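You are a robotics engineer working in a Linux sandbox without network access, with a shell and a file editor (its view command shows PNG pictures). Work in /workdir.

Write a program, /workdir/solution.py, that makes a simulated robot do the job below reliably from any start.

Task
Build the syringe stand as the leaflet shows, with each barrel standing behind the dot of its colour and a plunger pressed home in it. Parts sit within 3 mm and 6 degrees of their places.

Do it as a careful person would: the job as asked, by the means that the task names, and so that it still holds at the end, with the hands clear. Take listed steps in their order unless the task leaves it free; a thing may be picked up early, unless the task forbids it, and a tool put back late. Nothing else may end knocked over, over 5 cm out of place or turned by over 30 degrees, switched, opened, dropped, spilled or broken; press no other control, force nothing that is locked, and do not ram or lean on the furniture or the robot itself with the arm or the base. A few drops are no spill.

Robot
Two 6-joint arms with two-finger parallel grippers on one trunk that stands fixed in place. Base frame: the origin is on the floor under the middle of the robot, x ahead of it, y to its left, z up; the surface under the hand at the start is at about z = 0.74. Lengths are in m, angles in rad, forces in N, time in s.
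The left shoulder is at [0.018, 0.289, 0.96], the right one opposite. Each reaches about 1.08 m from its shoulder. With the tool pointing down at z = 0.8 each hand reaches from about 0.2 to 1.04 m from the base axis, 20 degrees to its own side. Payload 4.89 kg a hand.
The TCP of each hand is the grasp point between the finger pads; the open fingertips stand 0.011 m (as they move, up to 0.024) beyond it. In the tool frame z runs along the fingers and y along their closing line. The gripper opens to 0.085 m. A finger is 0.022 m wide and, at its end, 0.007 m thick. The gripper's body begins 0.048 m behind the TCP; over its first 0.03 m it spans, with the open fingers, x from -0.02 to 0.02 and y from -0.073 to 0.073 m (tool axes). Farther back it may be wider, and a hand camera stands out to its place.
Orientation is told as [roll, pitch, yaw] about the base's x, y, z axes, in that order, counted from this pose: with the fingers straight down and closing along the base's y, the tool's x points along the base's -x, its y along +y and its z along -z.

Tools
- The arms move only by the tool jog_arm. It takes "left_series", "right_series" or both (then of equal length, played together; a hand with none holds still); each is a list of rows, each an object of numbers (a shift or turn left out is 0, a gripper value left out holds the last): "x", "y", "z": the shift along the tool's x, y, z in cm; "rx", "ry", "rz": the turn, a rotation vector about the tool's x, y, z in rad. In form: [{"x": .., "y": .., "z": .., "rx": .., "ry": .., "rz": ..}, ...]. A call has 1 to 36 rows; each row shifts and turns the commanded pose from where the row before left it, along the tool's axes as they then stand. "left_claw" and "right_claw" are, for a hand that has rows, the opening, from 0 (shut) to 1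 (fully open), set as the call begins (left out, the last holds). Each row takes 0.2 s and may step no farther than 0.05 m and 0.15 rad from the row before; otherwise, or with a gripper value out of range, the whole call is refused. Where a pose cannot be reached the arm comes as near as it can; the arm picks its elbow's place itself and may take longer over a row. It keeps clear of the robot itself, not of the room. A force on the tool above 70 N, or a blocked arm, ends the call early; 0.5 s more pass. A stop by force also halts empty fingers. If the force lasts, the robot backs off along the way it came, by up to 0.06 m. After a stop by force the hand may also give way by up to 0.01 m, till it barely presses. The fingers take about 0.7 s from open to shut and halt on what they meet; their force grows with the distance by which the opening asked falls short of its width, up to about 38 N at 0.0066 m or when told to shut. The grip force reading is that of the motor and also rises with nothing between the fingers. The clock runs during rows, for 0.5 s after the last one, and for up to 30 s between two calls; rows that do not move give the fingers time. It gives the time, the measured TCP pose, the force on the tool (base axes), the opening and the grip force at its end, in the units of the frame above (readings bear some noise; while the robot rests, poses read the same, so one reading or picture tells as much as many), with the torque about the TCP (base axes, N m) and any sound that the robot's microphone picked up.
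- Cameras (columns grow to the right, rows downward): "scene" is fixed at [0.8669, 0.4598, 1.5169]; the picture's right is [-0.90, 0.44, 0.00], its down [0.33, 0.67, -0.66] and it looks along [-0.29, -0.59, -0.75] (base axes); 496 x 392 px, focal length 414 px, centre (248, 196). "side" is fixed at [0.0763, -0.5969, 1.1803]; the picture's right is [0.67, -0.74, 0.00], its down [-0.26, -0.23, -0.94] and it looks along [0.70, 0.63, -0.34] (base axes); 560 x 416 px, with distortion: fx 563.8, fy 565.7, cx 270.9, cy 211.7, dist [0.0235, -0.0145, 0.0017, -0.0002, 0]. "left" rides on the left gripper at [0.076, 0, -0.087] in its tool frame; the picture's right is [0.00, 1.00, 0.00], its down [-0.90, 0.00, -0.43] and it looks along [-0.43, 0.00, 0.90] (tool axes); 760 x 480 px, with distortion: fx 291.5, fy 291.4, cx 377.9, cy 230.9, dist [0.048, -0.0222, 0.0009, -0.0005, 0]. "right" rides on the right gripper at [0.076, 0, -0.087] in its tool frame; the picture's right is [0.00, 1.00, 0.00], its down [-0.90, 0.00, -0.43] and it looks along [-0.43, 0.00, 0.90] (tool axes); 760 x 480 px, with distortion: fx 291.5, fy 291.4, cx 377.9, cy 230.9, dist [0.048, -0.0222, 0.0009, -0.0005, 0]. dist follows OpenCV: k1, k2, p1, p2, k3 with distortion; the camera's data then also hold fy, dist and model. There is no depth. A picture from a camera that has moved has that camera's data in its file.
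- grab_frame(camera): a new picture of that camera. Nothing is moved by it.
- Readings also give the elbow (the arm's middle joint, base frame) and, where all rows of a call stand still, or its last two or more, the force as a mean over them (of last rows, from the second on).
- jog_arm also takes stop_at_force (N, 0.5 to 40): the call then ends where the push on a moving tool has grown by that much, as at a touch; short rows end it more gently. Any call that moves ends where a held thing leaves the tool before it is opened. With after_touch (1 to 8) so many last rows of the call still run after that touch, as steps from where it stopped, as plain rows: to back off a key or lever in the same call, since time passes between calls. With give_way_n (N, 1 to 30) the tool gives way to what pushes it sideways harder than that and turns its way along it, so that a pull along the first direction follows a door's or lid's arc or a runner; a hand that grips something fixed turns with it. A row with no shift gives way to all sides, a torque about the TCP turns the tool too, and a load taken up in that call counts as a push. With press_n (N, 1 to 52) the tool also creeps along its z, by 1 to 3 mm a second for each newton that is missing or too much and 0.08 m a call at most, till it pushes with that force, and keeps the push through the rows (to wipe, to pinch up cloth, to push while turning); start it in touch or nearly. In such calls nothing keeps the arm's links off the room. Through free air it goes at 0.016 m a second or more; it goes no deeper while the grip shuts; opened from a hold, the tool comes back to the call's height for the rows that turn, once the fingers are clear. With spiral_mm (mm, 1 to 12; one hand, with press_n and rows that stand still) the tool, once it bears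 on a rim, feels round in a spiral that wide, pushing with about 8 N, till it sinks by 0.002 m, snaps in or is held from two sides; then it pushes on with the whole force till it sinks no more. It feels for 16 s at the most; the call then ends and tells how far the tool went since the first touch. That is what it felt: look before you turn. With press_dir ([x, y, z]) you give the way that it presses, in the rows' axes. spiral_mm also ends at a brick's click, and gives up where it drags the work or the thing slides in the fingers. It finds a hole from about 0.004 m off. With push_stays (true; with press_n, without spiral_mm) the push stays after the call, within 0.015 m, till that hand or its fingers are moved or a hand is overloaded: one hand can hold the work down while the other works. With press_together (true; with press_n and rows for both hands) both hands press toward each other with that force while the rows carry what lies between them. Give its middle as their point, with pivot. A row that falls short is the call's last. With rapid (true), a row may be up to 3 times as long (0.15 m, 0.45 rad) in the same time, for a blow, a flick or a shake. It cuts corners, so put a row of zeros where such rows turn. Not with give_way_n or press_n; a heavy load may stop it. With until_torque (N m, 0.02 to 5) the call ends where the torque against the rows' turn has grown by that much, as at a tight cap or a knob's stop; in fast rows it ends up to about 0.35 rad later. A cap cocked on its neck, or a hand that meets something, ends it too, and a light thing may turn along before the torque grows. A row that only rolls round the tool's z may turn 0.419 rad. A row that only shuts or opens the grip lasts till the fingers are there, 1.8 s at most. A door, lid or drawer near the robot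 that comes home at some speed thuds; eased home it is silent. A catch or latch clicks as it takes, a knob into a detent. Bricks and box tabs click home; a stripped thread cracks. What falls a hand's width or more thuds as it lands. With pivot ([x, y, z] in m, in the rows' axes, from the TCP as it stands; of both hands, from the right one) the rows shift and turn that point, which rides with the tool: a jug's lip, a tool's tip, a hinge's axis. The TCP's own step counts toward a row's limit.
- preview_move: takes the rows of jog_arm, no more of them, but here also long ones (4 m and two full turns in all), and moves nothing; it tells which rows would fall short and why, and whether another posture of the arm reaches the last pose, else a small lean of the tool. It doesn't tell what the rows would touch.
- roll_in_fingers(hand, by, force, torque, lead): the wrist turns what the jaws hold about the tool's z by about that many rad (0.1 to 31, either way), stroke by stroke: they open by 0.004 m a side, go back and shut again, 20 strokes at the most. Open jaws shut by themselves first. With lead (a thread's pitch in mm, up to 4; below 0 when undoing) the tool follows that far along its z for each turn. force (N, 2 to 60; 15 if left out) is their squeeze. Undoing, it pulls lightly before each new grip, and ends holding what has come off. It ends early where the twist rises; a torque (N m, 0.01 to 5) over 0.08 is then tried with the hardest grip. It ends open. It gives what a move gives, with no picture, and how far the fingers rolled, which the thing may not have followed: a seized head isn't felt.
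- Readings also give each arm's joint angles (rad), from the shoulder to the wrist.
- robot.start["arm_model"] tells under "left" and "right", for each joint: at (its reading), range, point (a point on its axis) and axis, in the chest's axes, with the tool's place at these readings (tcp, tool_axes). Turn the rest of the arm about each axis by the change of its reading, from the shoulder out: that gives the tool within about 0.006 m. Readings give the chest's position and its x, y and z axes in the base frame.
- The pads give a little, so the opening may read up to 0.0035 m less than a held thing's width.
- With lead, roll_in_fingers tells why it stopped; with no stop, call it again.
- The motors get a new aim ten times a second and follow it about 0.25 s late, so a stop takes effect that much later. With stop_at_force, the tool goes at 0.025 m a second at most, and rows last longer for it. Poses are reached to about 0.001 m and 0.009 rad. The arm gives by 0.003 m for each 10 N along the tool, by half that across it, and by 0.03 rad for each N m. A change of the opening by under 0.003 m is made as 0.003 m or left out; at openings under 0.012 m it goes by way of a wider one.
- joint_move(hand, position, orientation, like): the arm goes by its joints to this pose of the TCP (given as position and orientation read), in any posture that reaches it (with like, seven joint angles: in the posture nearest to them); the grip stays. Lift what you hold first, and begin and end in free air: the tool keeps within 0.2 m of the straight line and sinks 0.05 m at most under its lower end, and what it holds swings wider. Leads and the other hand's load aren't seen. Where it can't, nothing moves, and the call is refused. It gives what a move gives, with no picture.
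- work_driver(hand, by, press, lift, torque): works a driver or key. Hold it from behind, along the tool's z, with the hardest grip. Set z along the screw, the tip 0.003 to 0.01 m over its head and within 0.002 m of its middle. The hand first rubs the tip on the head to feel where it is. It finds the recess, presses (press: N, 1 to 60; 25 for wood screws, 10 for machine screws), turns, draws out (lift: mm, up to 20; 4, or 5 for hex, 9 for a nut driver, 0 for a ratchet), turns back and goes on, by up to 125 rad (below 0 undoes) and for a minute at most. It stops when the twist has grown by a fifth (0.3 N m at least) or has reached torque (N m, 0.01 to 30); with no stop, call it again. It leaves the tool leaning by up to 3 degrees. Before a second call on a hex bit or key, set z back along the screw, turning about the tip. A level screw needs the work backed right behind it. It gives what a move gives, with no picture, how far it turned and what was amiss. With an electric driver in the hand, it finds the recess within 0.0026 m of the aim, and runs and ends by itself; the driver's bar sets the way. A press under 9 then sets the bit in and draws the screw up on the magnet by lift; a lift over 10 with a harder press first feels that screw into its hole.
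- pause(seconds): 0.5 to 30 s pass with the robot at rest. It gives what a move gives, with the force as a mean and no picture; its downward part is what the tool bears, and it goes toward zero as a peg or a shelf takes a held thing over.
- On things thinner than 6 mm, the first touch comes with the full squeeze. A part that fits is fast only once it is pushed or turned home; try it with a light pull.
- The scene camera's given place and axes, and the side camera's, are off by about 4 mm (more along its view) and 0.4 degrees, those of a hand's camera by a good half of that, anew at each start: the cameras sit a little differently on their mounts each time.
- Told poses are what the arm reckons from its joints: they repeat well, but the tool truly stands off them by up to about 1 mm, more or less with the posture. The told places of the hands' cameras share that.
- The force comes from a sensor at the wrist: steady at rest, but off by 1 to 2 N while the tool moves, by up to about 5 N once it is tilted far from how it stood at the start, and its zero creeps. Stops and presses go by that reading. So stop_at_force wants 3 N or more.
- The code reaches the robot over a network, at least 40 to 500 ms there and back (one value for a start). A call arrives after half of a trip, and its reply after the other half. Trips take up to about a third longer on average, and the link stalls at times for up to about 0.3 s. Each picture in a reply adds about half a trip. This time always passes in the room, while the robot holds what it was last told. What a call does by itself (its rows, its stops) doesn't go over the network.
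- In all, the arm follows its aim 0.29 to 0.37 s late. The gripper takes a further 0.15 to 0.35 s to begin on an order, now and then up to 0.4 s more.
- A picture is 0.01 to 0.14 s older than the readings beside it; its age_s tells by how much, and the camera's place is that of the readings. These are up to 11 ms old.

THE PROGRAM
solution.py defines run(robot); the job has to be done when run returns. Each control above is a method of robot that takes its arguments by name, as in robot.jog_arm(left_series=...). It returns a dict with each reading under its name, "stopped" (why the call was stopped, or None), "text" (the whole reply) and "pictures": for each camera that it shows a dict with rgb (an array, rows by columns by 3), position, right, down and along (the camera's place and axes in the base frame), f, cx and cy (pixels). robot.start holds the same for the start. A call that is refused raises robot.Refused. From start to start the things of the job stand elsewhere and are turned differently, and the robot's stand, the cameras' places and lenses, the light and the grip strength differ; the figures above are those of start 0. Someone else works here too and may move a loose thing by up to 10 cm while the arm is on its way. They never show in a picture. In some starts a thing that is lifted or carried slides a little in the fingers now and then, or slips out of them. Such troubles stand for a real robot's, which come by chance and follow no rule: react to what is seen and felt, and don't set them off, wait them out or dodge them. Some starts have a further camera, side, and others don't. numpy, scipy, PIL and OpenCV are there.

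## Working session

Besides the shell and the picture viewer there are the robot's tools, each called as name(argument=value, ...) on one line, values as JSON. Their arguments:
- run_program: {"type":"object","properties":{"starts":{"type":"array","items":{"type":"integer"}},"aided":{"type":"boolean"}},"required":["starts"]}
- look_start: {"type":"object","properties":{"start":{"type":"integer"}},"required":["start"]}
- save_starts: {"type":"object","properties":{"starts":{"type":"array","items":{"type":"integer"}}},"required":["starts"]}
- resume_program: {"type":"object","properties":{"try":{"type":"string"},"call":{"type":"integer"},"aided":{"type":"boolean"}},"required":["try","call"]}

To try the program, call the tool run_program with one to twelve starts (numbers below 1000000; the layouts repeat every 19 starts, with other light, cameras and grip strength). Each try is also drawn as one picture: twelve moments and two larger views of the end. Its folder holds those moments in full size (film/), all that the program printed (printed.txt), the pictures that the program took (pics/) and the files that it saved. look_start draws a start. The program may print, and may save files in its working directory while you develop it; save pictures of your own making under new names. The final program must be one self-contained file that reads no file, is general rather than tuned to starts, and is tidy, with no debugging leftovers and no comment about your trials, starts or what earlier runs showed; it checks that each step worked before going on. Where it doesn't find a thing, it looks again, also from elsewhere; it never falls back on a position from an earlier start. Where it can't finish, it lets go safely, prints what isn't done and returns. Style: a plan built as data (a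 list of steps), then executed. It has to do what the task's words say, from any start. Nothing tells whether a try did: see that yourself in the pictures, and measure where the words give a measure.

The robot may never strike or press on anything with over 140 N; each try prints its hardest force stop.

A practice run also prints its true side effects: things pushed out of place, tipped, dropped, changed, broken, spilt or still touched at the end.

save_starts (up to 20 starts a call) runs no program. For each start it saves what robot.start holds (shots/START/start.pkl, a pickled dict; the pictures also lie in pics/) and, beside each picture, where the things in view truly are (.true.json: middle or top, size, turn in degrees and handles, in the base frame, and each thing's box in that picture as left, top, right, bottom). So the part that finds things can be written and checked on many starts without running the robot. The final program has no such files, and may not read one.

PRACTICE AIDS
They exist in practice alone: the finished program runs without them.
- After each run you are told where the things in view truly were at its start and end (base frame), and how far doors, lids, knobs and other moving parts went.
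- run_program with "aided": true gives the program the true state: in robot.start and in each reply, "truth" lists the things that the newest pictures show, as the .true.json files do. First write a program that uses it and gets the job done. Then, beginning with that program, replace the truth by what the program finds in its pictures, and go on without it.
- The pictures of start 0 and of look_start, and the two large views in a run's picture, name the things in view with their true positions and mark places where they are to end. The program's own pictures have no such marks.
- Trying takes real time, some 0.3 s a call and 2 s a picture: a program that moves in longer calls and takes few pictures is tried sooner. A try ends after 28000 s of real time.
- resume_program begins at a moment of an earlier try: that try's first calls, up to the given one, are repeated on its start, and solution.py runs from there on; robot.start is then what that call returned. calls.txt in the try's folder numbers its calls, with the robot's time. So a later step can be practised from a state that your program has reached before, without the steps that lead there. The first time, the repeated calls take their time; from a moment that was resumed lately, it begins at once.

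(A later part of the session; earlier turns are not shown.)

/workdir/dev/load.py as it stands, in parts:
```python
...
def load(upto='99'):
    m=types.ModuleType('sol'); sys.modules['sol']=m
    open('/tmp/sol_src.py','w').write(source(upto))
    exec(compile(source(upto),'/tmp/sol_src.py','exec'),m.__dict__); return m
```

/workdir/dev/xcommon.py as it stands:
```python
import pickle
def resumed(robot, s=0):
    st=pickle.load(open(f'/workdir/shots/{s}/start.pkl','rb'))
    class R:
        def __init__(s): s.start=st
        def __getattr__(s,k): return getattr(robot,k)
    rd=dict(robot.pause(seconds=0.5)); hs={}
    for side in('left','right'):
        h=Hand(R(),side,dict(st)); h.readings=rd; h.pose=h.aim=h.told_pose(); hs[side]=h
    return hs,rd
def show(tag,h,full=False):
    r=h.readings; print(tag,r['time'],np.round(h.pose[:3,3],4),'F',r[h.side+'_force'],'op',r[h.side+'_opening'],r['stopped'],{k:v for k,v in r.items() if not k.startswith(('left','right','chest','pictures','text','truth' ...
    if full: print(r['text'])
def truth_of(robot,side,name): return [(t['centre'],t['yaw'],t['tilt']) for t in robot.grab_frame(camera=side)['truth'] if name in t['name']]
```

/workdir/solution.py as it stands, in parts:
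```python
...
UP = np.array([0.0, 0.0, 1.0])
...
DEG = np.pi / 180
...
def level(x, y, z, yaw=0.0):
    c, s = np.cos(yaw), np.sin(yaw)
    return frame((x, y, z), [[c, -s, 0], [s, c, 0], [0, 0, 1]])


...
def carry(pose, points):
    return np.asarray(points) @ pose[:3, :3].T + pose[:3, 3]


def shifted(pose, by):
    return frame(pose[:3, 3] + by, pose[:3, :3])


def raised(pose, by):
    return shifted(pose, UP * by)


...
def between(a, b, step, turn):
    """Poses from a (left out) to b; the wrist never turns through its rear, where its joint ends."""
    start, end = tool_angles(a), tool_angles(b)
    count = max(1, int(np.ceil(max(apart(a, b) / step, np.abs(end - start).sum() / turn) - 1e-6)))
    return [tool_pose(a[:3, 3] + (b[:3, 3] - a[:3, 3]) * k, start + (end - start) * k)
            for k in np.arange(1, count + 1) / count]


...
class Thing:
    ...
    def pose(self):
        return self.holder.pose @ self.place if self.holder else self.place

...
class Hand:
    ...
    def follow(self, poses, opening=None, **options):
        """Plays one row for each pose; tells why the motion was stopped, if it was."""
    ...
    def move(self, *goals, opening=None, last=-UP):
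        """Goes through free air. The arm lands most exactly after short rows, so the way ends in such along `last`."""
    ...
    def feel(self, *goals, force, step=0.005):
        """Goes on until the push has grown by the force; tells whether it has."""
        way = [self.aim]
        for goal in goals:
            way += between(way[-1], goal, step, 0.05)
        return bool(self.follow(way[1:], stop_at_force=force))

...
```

run_program(starts=[0,1,2,3], aided=true)

```text
start 0: the program ran to its end; ended at 527 s after 259 calls; force stops 0; side effects: none; picture: runs/011_start0/film.png
truly, at the start (base frame, m): syringe stand base middle [0.749, -0.083, 0.758], turned -78.0 degrees; stand post middle [0.626, 0.181, 0.797], turned -63.0 degrees; stand post middle [0.697, -0.341, 0.797], turned -66.0 degrees; stand rail middle [0.583, -0.148, 0.757], turned -85.0 degrees; syringe barrel middle [0.756, -0.341, 0.805], turned 24.0 degrees; syringe barrel middle [0.707, 0.251, 0.805], turned -63.0 degrees; syringe barrel middle [0.781, -0.275, 0.805], turned -66.0 degrees; syringe barrel middle [0.685, 0.184, 0.805], turned 27.0 degrees; syringe plunger middle [0.802, -0.32, 0.794], turned -66.0 degrees; syringe plunger middle [0.73, 0.207, 0.794], turned -63.0 degrees; syringe plunger middle [0.736, -0.296, 0.794], turned -66.0 degrees; syringe plunger middle [0.663, 0.228, 0.794], turned -63.0 degrees; drying block middle [0.672, 0.205, 0.758], turned -63.0 degrees; rail rest middle [0.583, -0.148, 0.746], turned -85.0 degrees; drying block middle [0.744, -0.319, 0.758], turned -66.0 degrees
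truly, at the end (base frame, m): syringe stand base middle [0.749, -0.083, 0.758], turned -78.0 degrees; stand post middle [0.736, 0.028, 0.797], turned -63.0 degrees; stand post middle [0.782, -0.191, 0.797], turned -90.0 degrees; stand rail middle [0.759, -0.081, 0.823], turned -78.0 degrees; syringe barrel middle [0.745, -0.013, 0.805], turned -80.0 degrees; syringe barrel middle [0.754, -0.059, 0.805], turned -83.0 degrees; syringe barrel middle [0.764, -0.103, 0.805], turned -78.0 degrees; syringe barrel middle [0.773, -0.149, 0.805], turned -79.0 degrees; syringe plunger middle [0.773, -0.149, 0.83], turned -58.0 degrees; syringe plunger middle [0.745, -0.013, 0.83], turned -103.0 degrees; syringe plunger middle [0.764, -0.103, 0.83], turned -46.0 degrees; syringe plunger middle [0.754, -0.059, 0.83], turned -120.0 degrees; rail rest middle [0.583, -0.148, 0.746], turned -85.0 degrees; drying block middle [0.672, 0.205, 0.758], turned -63.0 degrees
KEYS {'taken': ''}
      KEYS {'taken': ''}
    now [ 0. -1.  1.] yaw 0 tilt 0
      KEYS {'taken': ''}
      KEYS {'taken': ''}
      KEYS {'taken': ''}
347.9 plunger right cost 2.2 [  0. -50.   9.]  op 0.0127 [-0.3, 0.2, 0.3]
      KEYS {'taken': ''}
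      KEYS {'taken': ''}
      KEYS {'taken': ''}
    placed [ -1. -51.  12.] touch False rel 28.3 [ 0.5  0.  29. ] [0.3, -0.1, -0.3] [] 0.0124
      KEYS {'taken': ''}
      KEYS {'taken': ''}
    now [0. 0. 2.] yaw 32 tilt 0
      KEYS {'taken': ''}
      TEXT 376.8 heard: snap
      KEYS {'heard': 'snap'}
    pressed True [1.2 0.1 0.3] [-0.3, -0.4, 3.2] ['heard: snap']
      KEYS {'taken': ''}
      KEYS {'taken': ''}
      KEYS {'taken': ''}
392.8 plunger right cost 2.2 [  0. -50.   9.]  op 0.0127 [0.0, -0.5, 0.7]
      KEYS {'taken': ''}
      KEYS {'taken': ''}
  SLID carry plunger [-0.2  1.5  0.3] tool [-0.3  1.5 -0.1] 0 0.0127
      KEYS {'taken': ''}
    placed [ -1. -51.  13.] touch False rel 28.4 [ 0.5  0.3 29.5] [-0.2, -0.2, 1.0] [] 0.0127
      KEYS {'taken': ''}
      KEYS {'taken': ''}
    now [-0. -1.  2.] yaw 20 tilt 0
      KEYS {'taken': ''}
      TEXT 421.8 heard: snap
      KEYS {'heard': 'snap'}
    pressed True [ 1.3 -0.   0.2] [-0.6, -0.7, 3.3] ['heard: snap']
      KEYS {'taken': ''}
      KEYS {'taken': ''}
      KEYS {'taken': ''}
442.1 plunger left cost 2.4 [  0. -50.  -3.]  op 0.0127 [1.3, -1.8, -1.5]
      KEYS {'taken': ''}
      KEYS {'taken': ''}
  SLID carry plunger [ 0.1 -2.2 -0.2] tool [-0.9 -1.4  1.4] 0 0.0127
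      KEYS {'taken': ''}
    placed [ -0. -50. -48.] touch False rel 28.2 [-0.2 -1.  29. ] [4.0, -1.7, -2.2] [] 0.0127
      KEYS {'taken': ''}
      KEYS {'taken': ''}
    now [ 0. -1.  2.] yaw -42 tilt 0
      KEYS {'taken': ''}
      TEXT 471.7 heard: snap
      KEYS {'heard': 'snap'}
    pressed True [ 1.4 -0.4 -0.2] [1.9, -0.7, 1.5] ['heard: snap']
      KEYS {'taken': ''}
      KEYS {'taken': ''}
      KEYS {'taken': ''}
488.6 plunger left cost 2.4 [  0. -50.  -3.]  op 0.0127 [1.3, -2.0, -1.1]
      KEYS {'taken': ''}
      KEYS {'taken': ''}
  SLID carry plunger [ 0.1 -2.  -0.3] tool [-0.7 -1.3  1.4] 0 0.0127
      KEYS {'taken': ''}
    placed [ -0. -50. -48.] touch False rel 28.1 [-0.3 -1.  29. ] [3.3, -1.3, -1.6] [] 0.0127
      KEYS {'taken': ''}
      KEYS {'taken': ''}
    now [ 1. -1.  2.] yaw -25 tilt 0
      KEYS {'taken': ''}
      TEXT 518.2 heard: snap
      KEYS {'heard': 'snap'}
    pressed True [ 0.7 -0.6 -0.1] [3.2, -0.7, 1.4] ['heard: snap']

start 1: the program ran to its end; ended at 263 s after 141 calls; force stops 0; side effects: barrel blue on the floor; picture: runs/011_start1/film.png
truly, at the start (base frame, m): syringe stand base middle [0.819, 0.071, 0.758], turned -73.0 degrees; stand post middle [0.683, 0.337, 0.797], turned -96.0 degrees; stand post middle [0.737, -0.172, 0.797], turned -76.0 degrees; stand rail middle [0.622, 0.051, 0.757], turned -105.0 degrees; syringe barrel middle [0.795, -0.182, 0.805], turned 14.0 degrees; syringe barrel middle [0.789, 0.351, 0.805], turned -96.0 degrees; syringe barrel middle [0.831, -0.122, 0.805], turned -76.0 degrees; syringe barrel middle [0.734, 0.306, 0.805], turned -6.0 degrees; syringe plunger middle [0.844, -0.17, 0.794], turned -76.0 degrees; syringe plunger middle [0.784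, 0.301, 0.794], turned -96.0 degrees; syringe plunger middle [0.783, -0.134, 0.794], turned -76.0 degrees; syringe plunger middle [0.739, 0.356, 0.794], turned -96.0 degrees; drying block middle [0.735, 0.331, 0.758], turned -96.0 degrees; drying block middle [0.787, -0.159, 0.758], turned -76.0 degrees; rail rest middle [0.622, 0.051, 0.746], turned -105.0 degrees; syringe leaflet middle [1.019, 0.135, 0.873], turned -89.0 degrees
truly, at the end (base frame, m): syringe stand base middle [0.819, 0.071, 0.758], turned -73.0 degrees; stand post middle [0.795, 0.181, 0.797], turned -117.0 degrees; stand post middle [0.861, -0.033, 0.797], turned -72.0 degrees; stand rail middle [0.828, 0.074, 0.823], turned -73.0 degrees; syringe barrel middle [0.808, 0.14, 0.805], turned -65.0 degrees; syringe barrel middle [0.822, 0.096, 0.805], turned -75.0 degrees; syringe barrel middle [0.831, -0.122, 0.805], turned -76.0 degrees; syringe barrel middle [0.797, 0.434, 0.009], turned 88.0 degrees; syringe plunger middle [0.844, -0.17, 0.794], turned -76.0 degrees; syringe plunger middle [0.784, 0.301, 0.794], turned -96.0 degrees; syringe plunger middle [0.783, -0.134, 0.794], turned -76.0 degrees; syringe plunger middle [0.739, 0.356, 0.794], turned -96.0 degrees; drying block middle [0.787, -0.159, 0.758], turned -76.0 degrees; rail rest middle [0.622, 0.051, 0.746], turned -105.0 degrees; syringe leaflet middle [1.019, 0.135, 0.873], turned -89.0 degrees; drying block middle [0.735, 0.331, 0.758], turned -96.0 degrees
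l [-23.2   3.  -10.1] tool [23.6  0.6 -9.5] 39 0.0172
      KEYS {'taken': ''}
DROPPED [('syringe barrel', [0.524, 0.219, 1.05], -24.0, 73)]
      KEYS {'taken': ''}
      KEYS {'taken': ''}
      KEYS {'taken': ''}
197.1 red barrel right cost 3.1 [ -0. -50.  66.]  op 0.0172 [-0.6, -0.3, -0.9]
      KEYS {'taken': ''}
      KEYS {'taken': ''}
  SLID carry red barrel [-0.3  1.7  0.2] tool [ 0.4  1.5 -0.8] 0 0.0172
      KEYS {'taken': ''}
  SLID hover red barrel [ 1.  -0.9 -0.1] tool [-0.7 -0.5  1.1] 2 0.0172
    placed [  0. -51. -21.] touch False rel 12.9 [ 0.5  0.5 13.1] [0.1, -0.5, 1.3] [] 0.0172
      KEYS {'taken': ''}
  SLID in red barrel [ 1.1 -1.2  0.1] tool [-1.  -0.7  1.1] 1 0.0172
      KEYS {'taken': ''}
    now [-0.  0.  1.] yaw 7 tilt 1
      TEXT 225.0 heard: thud, thud, thud
      KEYS {'heard': 'thud, thud, thud'}
      KEYS {'taken': ''}
      KEYS {'taken': ''}
      KEYS {'taken': ''}
232.3 yellow barrel left cost 4.9 [  0. -40.  -6.]  op 0.0172 [-1.6, -1.2, -2.0]
      KEYS {'taken': ''}
      KEYS {'taken': ''}
      KEYS {'taken': ''}
    placed [ -0. -40.  17.] touch False rel 20.4 [ 1.2  0.3 19. ] [-1.1, -1.3, -1.8] [] 0.0172
      KEYS {'taken': ''}
      KEYS {'taken': ''}
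    now [0. 0. 1.] yaw -2 tilt 0
SETBACK green barrel the right hand did not get where it should: it fell short
time: 259.8
left_position: [0.3788, 0.3592, 1.0591]
left_orientation: [-0.002, -0.003, 0.004]
left_force: [0.1, 0.1, -0.2]
left_wrist_torque: [-0.04, 0.04, 0.01]
left_opening: 0.0248
left_gripper_force: 0.0
left_joint angles: [-0.239, -0.478, 0.0, 2.142, 1.667, 1.569, -0.236]
left_elbow: [-0.128, 0.3668, 1.3372]
right_position: [0.8039, -0.0212, 0.9349]
right_orientation: [0.01, -0.862, -1.326]
right_force: [1.6, -0.7, -0.3]
right_wrist_torque: [0.02, 0.16, -0.15]
right_opening: 0.0281
right_gripper_force: 0.1
right_joint angles: [0.543, 1.333, 0.0, 0.075, 1.091, 2.388, 2.004]
right_elbow: [0.4099, -0.201, 1.06]
right hand out of reach, approached as far as the arm can: row 17 (row 17: joint 3 at its end (1 is at the shoulder); short by 0.004 m and 0.017 rad)
right joints allow a turn about the tool's z of: [1.047, -5.061]
chest position: [-0.0002, 0.0, 0.9601]
chest axes: [[1.0, 0.0, 0.0002], [0.0, 1.0, 0.0], [-0.0002, 0.0, 1.0]]
      KEYS {'taken': ''}
      KEYS {'taken': ''}
      KEYS {'taken': ''}
[{'name': 'syringe barrel', 'centre': [0.797, 0.434, 0.009], 'size': [0.034, 0.021, 0.115], 'yaw': 88.0, 'tilt': 89, 'foot_top_z': [-0.004, 0.023]}]

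start 2: the program ran to its end; ended at 468 s after 261 calls; force stops 0; side effects: none; picture: runs/011_start2/film.png
truly, at the start (base frame, m): syringe stand base middle [0.826, 0.055, 0.758], turned -75.0 degrees; stand post middle [0.626, 0.28, 0.797], turned -79.0 degrees; stand post middle [0.72, -0.18, 0.797], turned -116.0 degrees; stand rail middle [0.626, 0.055, 0.757], turned -82.0 degrees; syringe barrel middle [0.757, -0.227, 0.805], turned -26.0 degrees; syringe barrel middle [0.723, 0.325, 0.805], turned -79.0 degrees; syringe barrel middle [0.824, -0.204, 0.805], turned -116.0 degrees; syringe barrel middle [0.684, 0.266, 0.805], turned 11.0 degrees; syringe plunger middle [0.802, -0.249, 0.794], turned -116.0 degrees; syringe plunger middle [0.733, 0.276, 0.794], turned -79.0 degrees; syringe plunger middle [0.78, -0.182, 0.794], turned -116.0 degrees; syringe plunger middle [0.674, 0.315, 0.794], turned -79.0 degrees; drying block middle [0.767, -0.203, 0.758], turned -116.0 degrees; drying block middle [0.677, 0.29, 0.758], turned -79.0 degrees; rail rest middle [0.626, 0.055, 0.746], turned -82.0 degrees
truly, at the end (base frame, m): syringe stand base middle [0.826, 0.055, 0.758], turned -75.0 degrees; stand post middle [0.808, 0.166, 0.797], turned -58.0 degrees; stand post middle [0.864, -0.051, 0.797], turned -121.0 degrees; stand rail middle [0.836, 0.057, 0.823], turned -75.0 degrees; syringe barrel middle [0.818, 0.124, 0.805], turned -73.0 degrees; syringe barrel middle [0.83, 0.08, 0.805], turned -74.0 degrees; syringe barrel middle [0.842, 0.035, 0.805], turned -76.0 degrees; syringe barrel middle [0.854, -0.009, 0.805], turned -62.0 degrees; syringe plunger middle [0.854, -0.009, 0.83], turned -74.0 degrees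; syringe plunger middle [0.818, 0.124, 0.83], turned -106.0 degrees; syringe plunger middle [0.842, 0.035, 0.83], turned -97.0 degrees; syringe plunger middle [0.83, 0.08, 0.83], turned -83.0 degrees; drying block middle [0.677, 0.29, 0.758], turned -79.0 degrees
0.7 25.9] [-1.3, -0.5, 0.0] [] 0.0172
      KEYS {'taken': ''}
      KEYS {'taken': ''}
    now [ 0. -1.  1.] yaw 0 tilt 0
      KEYS {'taken': ''}
      KEYS {'taken': ''}
      KEYS {'taken': ''}
312.6 plunger right cost 2.5 [  0. -50.   4.]  op 0.0129 [-2.6, -0.3, -2.0]
      KEYS {'taken': ''}
  SLID lifted plunger [-0.1  1.4  0.5] tool [-0.3  1.5 -0.3] 0 0.0129
      KEYS {'taken': ''}
      KEYS {'taken': ''}
    placed [  0. -50.  14.] touch False rel 28.8 [ 0.7 -0.2 29.2] [-2.4, -0.7, -2.1] [] 0.0129
      KEYS {'taken': ''}
      KEYS {'taken': ''}
    now [0. 1. 2.] yaw -22 tilt 0
      KEYS {'taken': ''}
      TEXT 337.1 heard: snap
      KEYS {'heard': 'snap'}
    pressed True [0.8 1.1 1.2] [-1.5, 0.7, 1.1] ['heard: snap']
      KEYS {'taken': ''}
      KEYS {'taken': ''}
      KEYS {'taken': ''}
352.1 plunger right cost 2.3 [  0. -50.   4.]  op 0.0129 [-2.1, -0.8, -2.1]
      KEYS {'taken': ''}
  MOVED lifted block [-1.  1.  0.] 0
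  SLID lifted plunger [-0.7  1.4  0.4] tool [ 0.1  1.5 -0.7] 0 0.0129
      KEYS {'taken': ''}
      KEYS {'taken': ''}
    placed [  0. -50.  15.] touch False rel 28.5 [ 1.   0.2 28.9] [-1.7, -0.5, -2.2] [] 0.0125
      KEYS {'taken': ''}
      KEYS {'taken': ''}
    now [0. 0. 2.] yaw 1 tilt 0
      KEYS {'taken': ''}
      TEXT 376.7 heard: snap
      KEYS {'heard': 'snap'}
    pressed True [0.9 0.7 1.3] [-1.3, 0.0, 0.5] ['heard: snap']
      KEYS {'taken': ''}
      KEYS {'taken': ''}
      KEYS {'taken': ''}
395.6 plunger left cost 2.2 [ -0. -50.  11.]  op 0.0133 [-2.0, 2.8, 0.6]
      KEYS {'taken': ''}
      KEYS {'taken': ''}
      KEYS {'taken': ''}
    placed [ -1. -50.  15.] touch False rel 27.7 [ 0.8 -0.5 27.9] [-1.6, 2.6, 0.7] [] 0.0133
      KEYS {'taken': ''}
      KEYS {'taken': ''}
    now [0. 0. 2.] yaw -8 tilt 0
      KEYS {'taken': ''}
      TEXT 420.6 heard: snap
      KEYS {'heard': 'snap'}
    pressed True [ 0.8 -0.1  0.4] [-1.0, 1.9, 3.5] ['heard: snap']
      KEYS {'taken': ''}
      KEYS {'taken': ''}
      KEYS {'taken': ''}
435.4 plunger left cost 2.3 [ -0. -50.  -4.]  op 0.0129 [-1.7, 2.4, -0.1]
      KEYS {'taken': ''}
      KEYS {'taken': ''}
      KEYS {'taken': ''}
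    placed [ -1. -50. -44.] touch False rel 27.3 [-0.3 -0.8 27.8] [-1.3, 1.7, 0.8] [] 0.0129
      KEYS {'taken': ''}
      KEYS {'taken': ''}
    now [0. 1. 2.] yaw -31 tilt 0
      KEYS {'taken': ''}
      TEXT 459.8 heard: snap
      KEYS {'heard': 'snap'}
    pressed True [1.  0.5 0.5] [-0.7, -0.1, 2.3] ['heard: snap']

start 3: the program ran to its end; ended at 458 s after 259 calls; force stops 0; side effects: none; picture: runs/011_start3/film.png
truly, at the start (base frame, m): syringe stand base middle [0.814, 0.091, 0.758], turned -94.0 degrees; stand post middle [0.59, 0.345, 0.797], turned -103.0 degrees; stand post middle [0.719, -0.157, 0.797], turned -62.0 degrees; stand rail middle [0.655, 0.088, 0.757], turned -114.0 degrees; syringe barrel middle [0.779, -0.154, 0.805], turned 28.0 degrees; syringe barrel middle [0.697, 0.347, 0.805], turned -103.0 degrees; syringe barrel middle [0.8, -0.086, 0.805], turned -62.0 degrees; syringe barrel middle [0.637, 0.309, 0.805], turned -13.0 degrees; syringe plunger middle [0.823, -0.131, 0.794], turned -62.0 degrees; syringe plunger middle [0.686, 0.298, 0.794], turned -103.0 degrees; syringe plunger middle [0.755, -0.11, 0.794], turned -62.0 degrees; syringe plunger middle [0.648, 0.358, 0.794], turned -103.0 degrees; drying block middle [0.765, -0.133, 0.758], turned -62.0 degrees; drying block middle [0.641, 0.334, 0.758], turned -103.0 degrees; rail rest middle [0.655, 0.088, 0.746], turned -114.0 degrees
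truly, at the end (base frame, m): syringe stand base middle [0.814, 0.091, 0.758], turned -94.0 degrees; stand post middle [0.832, 0.202, 0.797], turned -94.0 degrees; stand post middle [0.816, -0.022, 0.797], turned -50.0 degrees; stand rail middle [0.824, 0.091, 0.823], turned 86.0 degrees; syringe barrel middle [0.829, 0.159, 0.805], turned 82.0 degrees; syringe barrel middle [0.826, 0.113, 0.805], turned -104.0 degrees; syringe barrel middle [0.822, 0.068, 0.805], turned -93.0 degrees; syringe barrel middle [0.819, 0.022, 0.805], turned -92.0 degrees; syringe plunger middle [0.819, 0.022, 0.83], turned -71.0 degrees; syringe plunger middle [0.829, 0.159, 0.83], turned -126.0 degrees; syringe plunger middle [0.822, 0.068, 0.83], turned -87.0 degrees; syringe plunger middle [0.826, 0.113, 0.83], turned -137.0 degrees; drying block middle [0.641, 0.334, 0.758], turned -103.0 degrees
8 [  0. -40. -13.]  op 0.017 [-0.9, 1.0, 0.7]
      KEYS {'taken': ''}
      KEYS {'taken': ''}
      KEYS {'taken': ''}
    placed [  0. -40.  -4.] touch False rel 21.6 [ 1.2 -0.2 22.4] [-0.6, 0.9, 1.3] [] 0.017
      KEYS {'taken': ''}
      KEYS {'taken': ''}
    now [0. 1. 1.] yaw -10 tilt 0
      KEYS {'taken': ''}
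      KEYS {'taken': ''}
      KEYS {'taken': ''}
305.2 plunger right cost 2.6 [  0. -50.  13.]  op 0.0127 [-1.6, 0.2, 0.3]
      KEYS {'taken': ''}
      KEYS {'taken': ''}
      KEYS {'taken': ''}
    placed [  0. -50.  -4.] touch False rel 26.8 [ 0.9  0.1 26.9] [-1.6, 0.1, 0.2] [] 0.0127
      KEYS {'taken': ''}
      KEYS {'taken': ''}
    now [-0. -0.  2.] yaw 7 tilt 0
      KEYS {'taken': ''}
      TEXT 329.5 heard: snap
      KEYS {'heard': 'snap'}
    pressed True [0.8 0.8 0.8] [-1.2, 0.0, 2.2] ['heard: snap']
      KEYS {'taken': ''}
      KEYS {'taken': ''}
      KEYS {'taken': ''}
343.9 plunger right cost 2.6 [  0. -50.  13.]  op 0.0127 [-1.2, -0.1, -0.1]
      KEYS {'taken': ''}
      KEYS {'taken': ''}
      KEYS {'taken': ''}
    placed [  0. -50.  -4.] touch False rel 26.8 [ 1.3  0.3 26.8] [-1.3, -0.1, -0.7] [] 0.0127
      KEYS {'taken': ''}
      KEYS {'taken': ''}
    now [-0.  1.  2.] yaw 23 tilt 0
      KEYS {'taken': ''}
      TEXT 368.2 heard: snap
      KEYS {'heard': 'snap'}
    pressed True [0.6 0.6 0.9] [-1.3, 0.1, 2.0] ['heard: snap']
      KEYS {'taken': ''}
      KEYS {'taken': ''}
      KEYS {'taken': ''}
387.5 plunger left cost 2.2 [  0. -50.  32.]  op 0.0133 [-0.3, 0.8, 1.4]
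      KEYS {'taken': ''}
      KEYS {'taken': ''}
      KEYS {'taken': ''}
    placed [  0. -50.  -4.] touch False rel 28.0 [ 0.8 -0.1 29.1] [0.1, 0.4, 1.5] [] 0.0133
      KEYS {'taken': ''}
      KEYS {'taken': ''}
    now [0. 1. 2.] yaw -43 tilt 0
      KEYS {'taken': ''}
      TEXT 411.9 heard: snap
      KEYS {'heard': 'snap'}
    pressed True [ 0.4 -0.3  1.1] [0.1, 0.6, 3.3] ['heard: snap']
      KEYS {'taken': ''}
      KEYS {'taken': ''}
      KEYS {'taken': ''}
425.9 plunger left cost 2.2 [ -0. -50.   2.]  op 0.0127 [-0.5, 0.2, 1.8]
      KEYS {'taken': ''}
      KEYS {'taken': ''}
      KEYS {'taken': ''}
    placed [  1. -50.  -4.] touch False rel 27.9 [ 0.9  0.5 28.8] [0.1, 0.7, 1.6] [] 0.0127
      KEYS {'taken': ''}
      KEYS {'taken': ''}
    now [ 0. -0.  2.] yaw -32 tilt 0
      KEYS {'taken': ''}
      TEXT 449.7 heard: snap
      KEYS {'heard': 'snap'}
    pressed True [ 0.5 -0.4  0.8] [-0.1, 0.7, 4.3] ['heard: snap']
```

```bash
cd /workdir
for s in 1 0; do echo == $s; grep -v KEYS runs/011_start$s/printed.txt | grep -v "^left\|^right\|^chest" | head -52 | cut -c1-150; done; for s in 2 3; do echo == $s; grep  "SLID\|MOVED\|barrel\|now\|TEXT" runs/011_start$s/printed.txt | head -32| cut -c1-120; done
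```

```text
== 1
69.9 post left cost 1.4 [ -0. -30.  -6.]  op 0.018 [-1.2, -0.5, -1.7]
    touch [ 1.1 -0.1  6.9]
    placed [ -0. -30. -28.] touch True rel 0.0 [-0.3 -0.2 -1.6] [0.4, -1.1, -0.7] [] 0.018
    now [-1.  1.  0.] yaw -45 tilt 0
104.7 post right cost 1.8 [  0. -10.  14.]  op 0.018 [-0.4, -0.2, 0.8]
    touch [ 0.6 -0.   7.3]
    placed [  0. -11.  16.] touch True rel 0.0 [1.1 0.2 7. ] [-0.3, 0.3, 0.4] [] 0.018
    now [-0.  0.  0.] yaw 1 tilt 0
139.6 rail left cost 1.5 [   0.    0. -105.]  op 0.034 [-0.3, 0.8, 4.1]
    touch [ 1.1  1.2 -0.1]
    placed [  0.   0. -73.] touch True rel 0.0 [ 1.   1.2 -0.2] [-0.1, 0.4, 0.4] [] 0.034
    now [-1.  0.  0.] yaw 0 tilt 0
170.9 blue barrel left cost 2.4 [  0. -45.  -6.]  op 0.0172 [-1.8, -0.5, -1.8]
  SLID lifted blue barrel [-23.2   3.  -10.1] tool [23.6  0.6 -9.5] 39 0.0172
DROPPED [('syringe barrel', [0.524, 0.219, 1.05], -24.0, 73)]
197.1 red barrel right cost 3.1 [ -0. -50.  66.]  op 0.0172 [-0.6, -0.3, -0.9]
  SLID carry red barrel [-0.3  1.7  0.2] tool [ 0.4  1.5 -0.8] 0 0.0172
  SLID hover red barrel [ 1.  -0.9 -0.1] tool [-0.7 -0.5  1.1] 2 0.0172
    placed [  0. -51. -21.] touch False rel 12.9 [ 0.5  0.5 13.1] [0.1, -0.5, 1.3] [] 0.0172
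  SLID in red barrel [ 1.1 -1.2  0.1] tool [-1.  -0.7  1.1] 1 0.0172
    now [-0.  0.  1.] yaw 7 tilt 1
      TEXT 225.0 heard: thud, thud, thud
232.3 yellow barrel left cost 4.9 [  0. -40.  -6.]  op 0.0172 [-1.6, -1.2, -2.0]
    placed [ -0. -40.  17.] touch False rel 20.4 [ 1.2  0.3 19. ] [-1.1, -1.3, -1.8] [] 0.0172
    now [0. 0. 1.] yaw -2 tilt 0
SETBACK green barrel the right hand did not get where it should: it fell short
time: 259.8
[{'name': 'syringe barrel', 'centre': [0.797, 0.434, 0.009], 'size': [0.034, 0.021, 0.115], 'yaw': 88.0, 'tilt': 89, 'foot_top_z': [-0.004, 0.023]}]
== 0
77.5 post left cost 1.8 [ -0. -10.  -3.]  op 0.0175 [0.5, -0.6, -0.5]
  SLID carry post [-0.1 -1.5  0.4] tool [-0.1 -1.5 -0.4] 0 0.0175
    touch [-0.3 -0.4  7.4]
    placed [ -0. -10.  -3.] touch True rel 0.0 [-0.  -0.6  0.4] [0.3, 0.5, -0.2] [] 0.0175
    now [1. 0. 0.] yaw 15 tilt 0
117.8 post right cost 1.5 [  0. -10.  24.]  op 0.0181 [0.7, -2.2, 1.0]
  SLID lifted post [-0.5  1.4  0.4] tool [-0.2  1.5 -0.4] 1 0.0181
    touch [0.6 0.4 7.5]
    placed [ -0. -10.  -3.] touch True rel 0.0 [0.9 0.3 5.6] [-0.8, 0.6, -0.5] [] 0.0181
  SLID in post [-0.1 -0.6  1.7] tool [-0.2 -0.6 -1.7] 0 0.0181
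    now [-0. -1.  0.] yaw -13 tilt 0
157.6 rail left cost 1.3 [  0.   0. -85.]  op 0.034 [0.8, 0.5, 0.1]
    touch [-0.8 -1.4  0.1]
    placed [  0.  -0. -78.] touch True rel 0.0 [-0.7 -1.5  0. ] [1.4, 0.5, 1.1] [] 0.034
    now [ 0. -0.  0.] yaw 0 tilt 0
193.8 blue barrel left cost 2.8 [ -0. -45.  27.]  op 0.0173 [0.7, -1.0, 0.2]
  SLID carry blue barrel [-2.1  1.2  2.5] tool [-0.7 -1.8 -2.9] 1 0.0167
    placed [  0. -45. -78.] touch False rel 20.6 [-1.  -1.2 22.1] [3.2, -1.2, -1.0] [] 0.0167
    now [-0. -1.  1.] yaw 0 tilt 0
235.2 red barrel right cost 2.8 [  0. -45.  69.]  op 0.0175 [1.3, -0.2, 0.5]
  SLID lifted red barrel [-2.6  0.9  0.3] tool [-0.1  2.7 -0.3] 1 0.0175
  SLID carry red barrel [-0.6 -1.6  0.3] tool [-0.5 -1.7  0. ] 1 0.0173
  SLID hover red barrel [-1.9  0.3 -0.4] tool [ 1.5 -0.9 -0.9] 3 0.0173
    placed [ -1. -45. -33.] touch False rel 18.2 [ 0.9 -1.7 19.3] [-0.8, -0.1, 0.5] [] 0.0173
  SLID in red barrel [-0.1  0.7  0.3] tool [ 0.1  0.6 -0.6] 3 0.0173
    now [1. 0. 1.] yaw -2 tilt 0
276.0 yellow barrel left cost 4.7 [  0. -35. -63.]  op 0.0173 [1.9, -0.3, -1.3]
    placed [ -0. -35. -78.] touch False rel 27.0 [-0.7 -1.9 27.3] [2.7, 0.0, -1.5] [] 0.0173
    now [ 0. -1.  1.] yaw -6 tilt 0
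314.6 green barrel right cost 5.0 [  0. -40.  24.]  op 0.0173 [0.3, -0.5, -0.1]
    placed [ -1. -41.  12.] touch False rel 21.5 [ 1.  -0.4 22.2] [-0.4, -0.3, 0.4] [] 0.0173
    now [ 0. -1.  1.] yaw 0 tilt 0
347.9 plunger right cost 2.2 [  0. -50.   9.]  op 0.0127 [-0.3, 0.2, 0.3]
    placed [ -1. -51.  12.] touch False rel 28.3 [ 0.5  0.  29. ] [0.3, -0.1, -0.3] [] 0.0124
    now [0. 0. 2.] yaw 32 tilt 0
      TEXT 376.8 heard: snap
    pressed True [1.2 0.1 0.3] [-0.3, -0.4, 3.2] ['heard: snap']
392.8 plunger right cost 2.2 [  0. -50.   9.]  op 0.0127 [0.0, -0.5, 0.7]
  SLID carry plunger [-0.2  1.5  0.3] tool [-0.3  1.5 -0.1] 0 0.0127
    placed [ -1. -51.  13.] touch False rel 28.4 [ 0.5  0.3 29.5] [-0.2, -0.2, 1.0] [] 0.0127
    now [-0. -1.  2.] yaw 20 tilt 0
      TEXT 421.8 heard: snap
    pressed True [ 1.3 -0.   0.2] [-0.6, -0.7, 3.3] ['heard: snap']
442.1 plunger left cost 2.4 [  0. -50.  -3.]  op 0.0127 [1.3, -1.8, -1.5]
  SLID carry plunger [ 0.1 -2.2 -0.2] tool [-0.9 -1.4  1.4] 0 0.0127
    placed [ -0. -50. -48.] touch False rel 28.2 [-0.2 -1.  29. ] [4.0, -1.7, -2.2] [] 0.0127
    now [ 0. -1.  2.] yaw -42 tilt 0
      TEXT 471.7 heard: snap
    pressed True [ 1.4 -0.4 -0.2] [1.9, -0.7, 1.5] ['heard: snap']
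488.6 plunger left cost 2.4 [  0. -50.  -3.]  op 0.0127 [1.3, -2.0, -1.1]
  SLID carry plunger [ 0.1 -2.  -0.3] tool [-0.7 -1.3  1.4] 0 0.0127
    placed [ -0. -50. -48.] touch False rel 28.1 [-0.3 -1.  29. ] [3.3, -1.3, -1.6] [] 0.0127
== 2
  SLID hover post [-1.   2.   0.2] tool [ 0.2  2.2 -0.4] 1 0.0179
    now [-1. -0.  0.] yaw -45 tilt 0
    now [0. 0. 0.] yaw 16 tilt 0
    now [ 0. -1.  0.] yaw 0 tilt 0
173.0 red barrel right cost 2.7 [  0. -45.  34.]  op 0.0172 [-1.4, -1.2, -1.7]
  SLID lifted red barrel [-1.3  0.9  0.5] tool [ 0.   1.4 -0.7] 0 0.0172
  SLID carry red barrel [-2.9 -0.2  0.2] tool [ 1.8 -1.  -2.1] 0 0.0172
    now [ 1. -0.  1.] yaw 1 tilt 0
210.1 blue barrel left cost 2.7 [  0. -50.  56.]  op 0.0172 [-2.2, 2.4, 1.3]
  SLID carry blue barrel [-0.9  1.2  0.5] tool [ 0.5  0.6 -1.4] 1 0.0172
    now [0. 0. 1.] yaw 13 tilt 0
245.1 green barrel right cost 5.2 [ -0. -40. -26.]  op 0.0172 [-2.9, 0.1, -1.5]
  SLID carry green barrel [-0.8  1.6  1.6] tool [-0.8  1.7 -1.5] 2 0.0172
  SLID hover green barrel [ 0.5 -0.4  0.2] tool [-0.4 -0.5  0.1] 2 0.0172
  SLID in green barrel [ 0.  -0.3 -0.3] tool [ 0.3 -0.3  0.2] 2 0.0172
    now [ 0. -0.  1.] yaw -1 tilt 0
279.5 yellow barrel left cost 4.8 [  0. -35. -79.]  op 0.0172 [-0.7, -0.6, 0.4]
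    now [ 0. -1.  1.] yaw 0 tilt 0
  SLID lifted plunger [-0.1  1.4  0.5] tool [-0.3  1.5 -0.3] 0 0.0129
    now [0. 1. 2.] yaw -22 tilt 0
      TEXT 337.1 heard: snap
  MOVED lifted block [-1.  1.  0.] 0
  SLID lifted plunger [-0.7  1.4  0.4] tool [ 0.1  1.5 -0.7] 0 0.0129
    now [0. 0. 2.] yaw 1 tilt 0
      TEXT 376.7 heard: snap
    now [0. 0. 2.] yaw -8 tilt 0
      TEXT 420.6 heard: snap
    now [0. 1. 2.] yaw -31 tilt 0
      TEXT 459.8 heard: snap
== 3
  SLID in post [-0.6 -0.4  8.8] tool [-0.9  0.1 -8.8] 0 0.018
    now [-0.  0.  0.] yaw 45 tilt 0
  SLID in post [-1.4  0.   9.1] tool [-0.3 -0.  -9.2] 0 0.018
    now [ 0. -0.  0.] yaw 0 tilt 0
  SLID carry rail [ 0.6 -3.6 -0.4] tool [-3.6  0.8  0.4] 0 0.0341
    now [0. 1. 0.] yaw 0 tilt 0
178.1 red barrel right cost 2.9 [  0. -45.  28.]  op 0.017 [-1.1, 0.8, 0.4]
  SLID in red barrel [-0.4 -1.7  0.7] tool [ 0.7  0.3 -1.7] 0 0.017
    now [ 0. -0.  1.] yaw -3 tilt 0
214.1 blue barrel left cost 2.5 [  0. -50.  32.]  op 0.017 [0.2, 0.7, 1.4]
  SLID hover blue barrel [ 1.2 -1.   0.3] tool [-1.2  0.2  1. ] 0 0.017
    now [-0.  1.  1.] yaw 2 tilt 0
242.6 green barrel left cost 3.9 [ -0. -50. -62.]  op 0.017 [-1.3, 0.0, 0.3]
  SLID hover green barrel [ 1.  -1.   0.7] tool [-1.2  1.   0.3] 0 0.017
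    now [-0. -0.  1.] yaw -1 tilt 0
271.8 yellow barrel left cost 4.8 [  0. -40. -13.]  op 0.017 [-0.9, 1.0, 0.7]
    now [0. 1. 1.] yaw -10 tilt 0
    now [-0. -0.  2.] yaw 7 tilt 0
      TEXT 329.5 heard: snap
    now [-0.  1.  2.] yaw 23 tilt 0
      TEXT 368.2 heard: snap
    now [0. 1. 2.] yaw -43 tilt 0
      TEXT 411.9 heard: snap
    now [ 0. -0.  2.] yaw -32 tilt 0
      TEXT 449.7 heard: snap
```

```bash
cd /workdir && python -c "
import pickle,numpy as np,cv2
S=pickle.load(open('runs/011_start1/shots.pkl','rb'))
ix=[i for i,s in enumerate(S) if s['step']=='blue barrel']
print([(i,S[i]['tag']) for i in ix])
ims=[cv2.resize(S[i]['pic']['rgb'],None,fx=.7,fy=.7,interpolation=cv2.INTER_AREA) for i in ix][:6]
while len(ims)<6: ims.append(ims[0]*0)
cv2.imwrite('view/a.png',np.vstack([np.hstack(ims[:3]),np.hstack(ims[3:6])])[...,::-1])
"
```

```text
[(36, 'standoff'), (37, 'pre'), (38, 'grip'), (39, 'lifted'), (40, 'dropped')]
```

View /workdir/view/a.png

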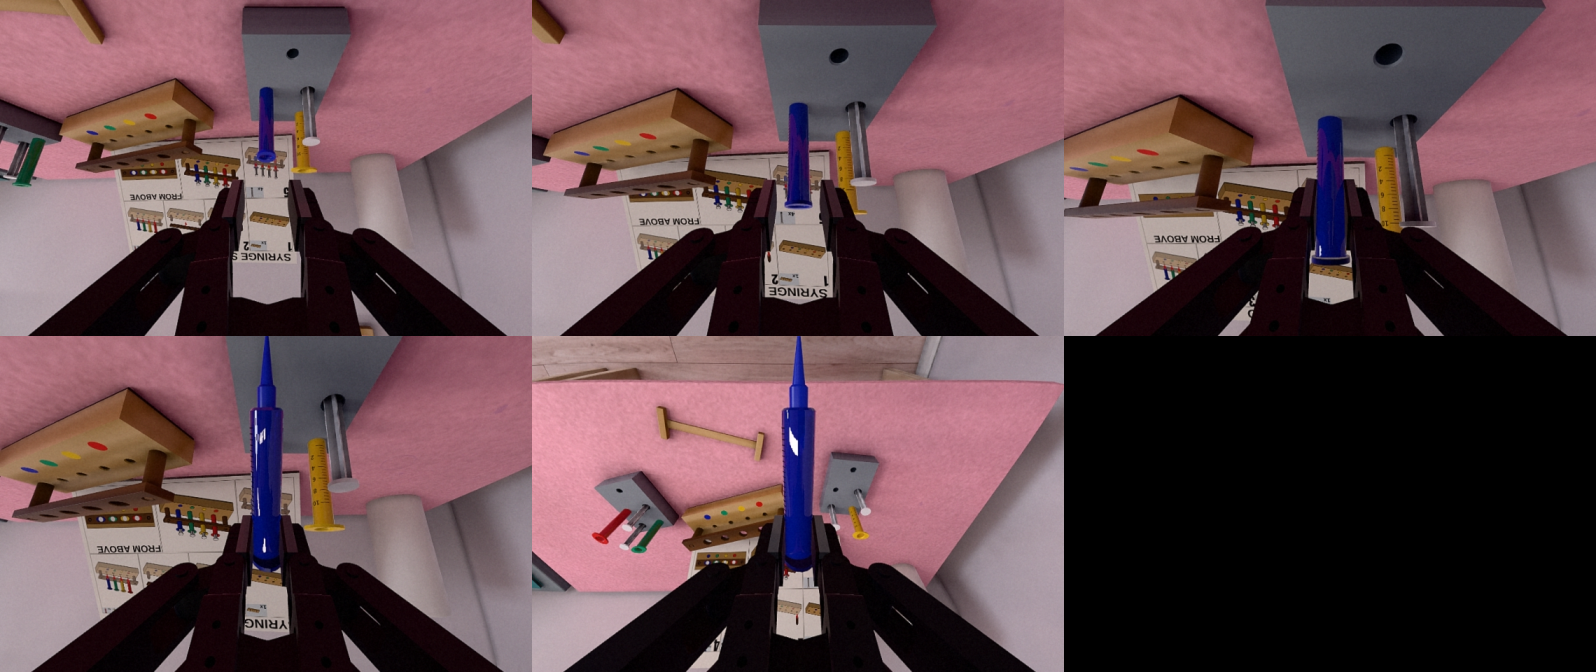

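```bash
cd /workdir && for s in 0 1 2 3; do echo == $s; sed -n '39,44p;60,65p' runs/011_start$s/calls.txt | tr '\n' ';'; echo; grep -A3 "post" runs/011_start$s/printed.txt | grep "touch\|placed" | head -4; done
```

```text
== 0
39 87.5 s grab_frame;40 89.6 s jog_arm;41 93.7 s jog_arm;42 94.0 s grab_frame;43 96.5 s jog_arm;44 98.3 s jog_arm;60 129.8 s jog_arm;61 133.0 s jog_arm;62 133.4 s grab_frame;63 135.8 s jog_arm;64 137.6 s jog_arm;65 137.9 s grab_frame;
    touch [-0.3 -0.4  7.4]
    placed [ -0. -10.  -3.] touch True rel 0.0 [-0.  -0.6  0.4] [0.3, 0.5, -0.2] [] 0.0175
    touch [0.6 0.4 7.5]
== 1
39 78.0 s grab_frame;40 79.8 s jog_arm;41 82.7 s jog_arm;42 82.9 s grab_frame;43 84.9 s jog_arm;44 86.5 s jog_arm;60 114.8 s jog_arm;61 117.8 s jog_arm;62 118.0 s grab_frame;63 120.0 s jog_arm;64 121.5 s jog_arm;65 121.7 s grab_frame;
== 2
39 82.6 s jog_arm;40 82.7 s grab_frame;41 84.9 s jog_arm;42 88.1 s jog_arm;43 88.2 s grab_frame;44 90.3 s jog_arm;60 117.0 s grab_frame;61 119.0 s jog_arm;62 122.0 s jog_arm;63 122.2 s grab_frame;64 124.2 s jog_arm;65 125.8 s jog_arm;
    touch [0.4 0.4 0.5]
    placed [ -0. -31.  15.] touch True rel 0.0 [0.5 0.5 0.4] [-1.0, -0.5, 1.5] [] 0.0179
== 3
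39 82.3 s jog_arm;40 82.4 s grab_frame;41 84.5 s jog_arm;42 89.1 s jog_arm;43 89.2 s grab_frame;44 91.3 s jog_arm;60 118.5 s grab_frame;61 120.2 s jog_arm;62 125.6 s jog_arm;63 125.7 s grab_frame;64 127.8 s jog_arm;65 129.4 s jog_arm;
```

```bash
cd /workdir && sed -n '56,60p' runs/011_start1/calls.txt; cat > dev/x2.py <<'EOF'
def run(robot):
    hs,rd=resumed(robot,1); h=hs['right']; p0=h.aim; print(truth_of(robot,'right','post'),truth_of(robot,'right','base'))
    b=[t for t in robot.grab_frame(camera='right')['truth'] if 'base' in t['name']][0]
    print(carry(level(*b['centre'],b['yaw']*DEG),(.112,.01,0)))
    for dx in (-2,-1,0,1,2):
        row=[]
        for dy in (-2,-1,0,1,2):
            h.move(raised(p0,.004)); h.move(shifted(p0,(dx/1e3,dy/1e3,-.004)))
            t=h.feel(raised(h.aim,-.021),force=3,step=.0015)
            e=(h.pose[:3,3]-p0[:3,3])*1e3; row.append('%5.1f %4.1f %5.1f%s'%(*e,'*' if t else ' '))
            if e[2]<-16 and dx==0 and dy==0:
                h.follow([raised(h.aim,.003)]*3); show('pull',h)
            h.follow(between(h.aim,raised(h.aim,-e[2]/1e3),.005,.1))
        print(' | '.join(row))
    print(truth_of(robot,'right','post'),truth_of(robot,'right','base'))
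    d=[float(x) for x in h.aim[:3,:3].T@-UP]
    for off in ((2,2),(-3,1),(0,-4)):
        h.move(raised(p0,.004)); h.move(shifted(p0,(off[0]/1e3,off[1]/1e3,-.004)))
        h.feel(raised(h.aim,-.021),force=3,step=.0015); show('touch',h)
        h.follow([h.aim]*2,press_n=6,press_dir=d,spiral_mm=5); show('spiral',h); print([l for l in rd['text'].split('\n') if not l.startswith(('left_','right_','chest','time'))],np.round((h.pose[:3,3]-p0[:3,3])*1e3,1))
        h.aim=h.pose; h.follow(between(h.aim,raised(h.aim,.025),.005,.1)+[raised(h.aim,.025)]); print('  resync',np.round((h.pose[:3,3]-h.aim[:3,3])*1e3,1)); h.aim=h.pose
    print(truth_of(robot,'right','post'),truth_of(robot,'right','base'))
EOF
cat dev/src/*.py dev/xcommon.py dev/x2.py > solution.py
```

```text
56 110.2 s jog_arm
57 110.4 s grab_frame
58 112.9 s jog_arm
59 113.0 s grab_frame
60 114.8 s jog_arm
```

resume_program(try="011_start1", call=59, aided=true)

```text
start 1: the program ran to its end; ended at 314 s after 123 calls; force stops 0; side effects: stand post is still touched; picture: runs/012_start1/film.png
truly, at the start (base frame, m): syringe stand base middle [0.819, 0.071, 0.758], turned -73.0 degrees; stand post middle [0.683, 0.337, 0.797], turned -96.0 degrees; stand post middle [0.737, -0.172, 0.797], turned -76.0 degrees; stand rail middle [0.622, 0.051, 0.757], turned -105.0 degrees; syringe barrel middle [0.795, -0.182, 0.805], turned 14.0 degrees; syringe barrel middle [0.789, 0.351, 0.805], turned -96.0 degrees; syringe barrel middle [0.831, -0.122, 0.805], turned -76.0 degrees; syringe barrel middle [0.734, 0.306, 0.805], turned -6.0 degrees; syringe plunger middle [0.844, -0.17, 0.794], turned -76.0 degrees; syringe plunger middle [0.784, 0.301, 0.794], turned -96.0 degrees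; syringe plunger middle [0.783, -0.134, 0.794], turned -76.0 degrees; syringe plunger middle [0.739, 0.356, 0.794], turned -96.0 degrees; drying block middle [0.735, 0.331, 0.758], turned -96.0 degrees; drying block middle [0.787, -0.159, 0.758], turned -76.0 degrees; rail rest middle [0.622, 0.051, 0.746], turned -105.0 degrees; syringe leaflet middle [1.019, 0.135, 0.873], turned -89.0 degrees
truly, at the end (base frame, m): syringe stand base middle [0.817, 0.072, 0.758], turned -73.0 degrees; stand post middle [0.794, 0.182, 0.797], turned -118.0 degrees; stand post middle [0.859, -0.033, 0.822], turned -59.0 degrees; stand rail middle [0.622, 0.051, 0.757], turned -105.0 degrees; syringe barrel middle [0.795, -0.182, 0.805], turned 14.0 degrees; syringe barrel middle [0.789, 0.351, 0.805], turned -96.0 degrees; syringe barrel middle [0.831, -0.122, 0.805], turned -76.0 degrees; syringe barrel middle [0.734, 0.306, 0.805], turned -6.0 degrees; syringe plunger middle [0.844, -0.17, 0.794], turned -76.0 degrees; syringe plunger middle [0.784, 0.301, 0.794], turned -96.0 degrees; syringe plunger middle [0.783, -0.134, 0.794], turned -76.0 degrees; syringe plunger middle [0.739, 0.356, 0.794], turned -96.0 degrees; drying block middle [0.787, -0.159, 0.758], turned -76.0 degrees; syringe leaflet middle [1.019, 0.135, 0.873], turned -89.0 degrees; rail rest middle [0.622, 0.051, 0.746], turned -105.0 degrees; drying block middle [0.735, 0.331, 0.758], turned -96.0 degrees
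 far along as the tool got {}
spiral 282.3 [ 0.8599 -0.033   0.8104] F [0.0, 0.5, 1.5] op 0.0177 stopped in row 2 (right hand): it sank and bears again, or is held from two sides; the commanded pose is now the measured one {'the right tool went since the first touch': [-0.0029, -0.0028, -0.0094]}
["right joints allow a turn about the tool's z of: [2.967, -2.967]", 'the right tool went since the first touch: [-0.0029, -0.0028, -0.0094]', 'stopped in row 2 (right hand): it sank and bears again, or is held from two sides; the commanded pose is now the measured one'] [ -0.9  -0.2 -17.9]
  resync [ 0.  -0.1 -0.4]
touch 289.3 [ 0.8583 -0.0323  0.8193] F [0.8, -0.5, 0.5] op 0.0177 stopped in row 6 (right hand): the force on the tool changed by as much as was asked; the commanded pose now lies on the row's line, as far along as the tool got {'the right tool went since the first touch': [-0.0029, -0.0028, -0.0094]}
spiral 297.7 [ 0.8583 -0.033   0.8103] F [-0.2, 0.1, 2.2] op 0.0177 stopped in row 2 (right hand): it sank and bears again, or is held from two sides; the commanded pose is now the measured one {'the right tool went since the first touch': [-0.0002, -0.001, -0.0088]}
["right joints allow a turn about the tool's z of: [2.967, -2.967]", 'the right tool went since the first touch: [-0.0002, -0.001, -0.0088]', 'stopped in row 2 (right hand): it sank and bears again, or is held from two sides; the commanded pose is now the measured one'] [ -2.5  -0.2 -18. ]
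  resync [-0.1  0.   0.2]
touch 304.8 [ 0.861  -0.0365  0.8197] F [0.0, 0.1, 1.6] op 0.0177 stopped in row 6 (right hand): the force on the tool changed by as much as was asked; the commanded pose now lies on the row's line, as far along as the tool got {'the right tool went since the first touch': [-0.0002, -0.001, -0.0088]}
spiral 311.4 [ 0.8586 -0.0329  0.8102] F [0.2, 0.2, 1.4] op 0.0177 stopped in row 2 (right hand): it sank and bears again, or is held from two sides; the commanded pose is now the measured one {'the right tool went since the first touch': [-0.0023, 0.0036, -0.0097]}
["right joints allow a turn about the tool's z of: [2.967, -2.967]", 'the right tool went since the first touch: [-0.0023, 0.0036, -0.0097]', 'stopped in row 2 (right hand): it sank and bears again, or is held from two sides; the commanded pose is now the measured one'] [ -2.2  -0.1 -18.1]
  resync [ 0.1 -0.2 -0.2]
[([0.794, 0.182, 0.797], -118.0, 0), ([0.859, -0.033, 0.822], -59.0, 0)] [([0.817, 0.072, 0.758], -73.0, 0)]
```

```bash
cd /workdir && head -12 runs/012_start1/printed.txt | cut -c1-200; grep -c . runs/012_start1/calls.txt; grep "force stop\|hardest" -r runs/012_start1/*.txt | head -3
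```

```text
[([0.795, 0.182, 0.797], -118.0, 0), ([0.862, -0.032, 0.815], -73.0, 0)] [([0.818, 0.071, 0.758], -73.0, 0)]
[ 0.86030868 -0.03318242  0.758     ]
 -2.1 -2.1  -8.9* |  -1.6 -1.2 -10.1* |  -1.6 -0.3  -9.9* |  -2.0  0.6  -8.8* |  -2.3  1.9  -8.1*
 -1.3 -1.7  -9.6* |  -1.0 -0.9 -10.1* |  -0.8 -0.1  -9.6* |  -1.4  0.9  -8.7* |  -1.7  2.1  -7.9*
 -0.3 -1.8  -9.3* |  -0.5 -1.0  -9.9* |   0.0  0.0  -9.6* |  -0.3  0.8  -8.8* |  -0.6  1.7  -8.2*
  1.4 -2.6  -8.1* |   0.8 -1.5  -9.1* |   0.5 -0.7  -9.3* |   0.3  1.1  -8.4* |   0.8  1.4  -7.9*
  1.8 -1.5  -8.1* |   2.2 -1.2  -8.3* |   1.7 -0.2  -8.3* |   1.7  0.6  -8.3* |   2.3  1.6  -8.3*
[([0.795, 0.182, 0.797], -118.0, 0), ([0.864, -0.031, 0.815], -58.0, 1)] [([0.818, 0.071, 0.758], -73.0, 0)]
touch 275.6 [ 0.8628 -0.03    0.82  ] F [0.0, 0.2, 0.8] op 0.0177 stopped in row 6 (right hand): the force on the tool changed by as much as was asked; the commanded pose now lies on the row's line, a
spiral 282.3 [ 0.8599 -0.033   0.8104] F [0.0, 0.5, 1.5] op 0.0177 stopped in row 2 (right hand): it sank and bears again, or is held from two sides; the commanded pose is now the measured one {'the r
["right joints allow a turn about the tool's z of: [2.967, -2.967]", 'the right tool went since the first touch: [-0.0029, -0.0028, -0.0094]', 'stopped in row 2 (right hand): it sank and bears again, 
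  resync [ 0.  -0.1 -0.4]
182
```

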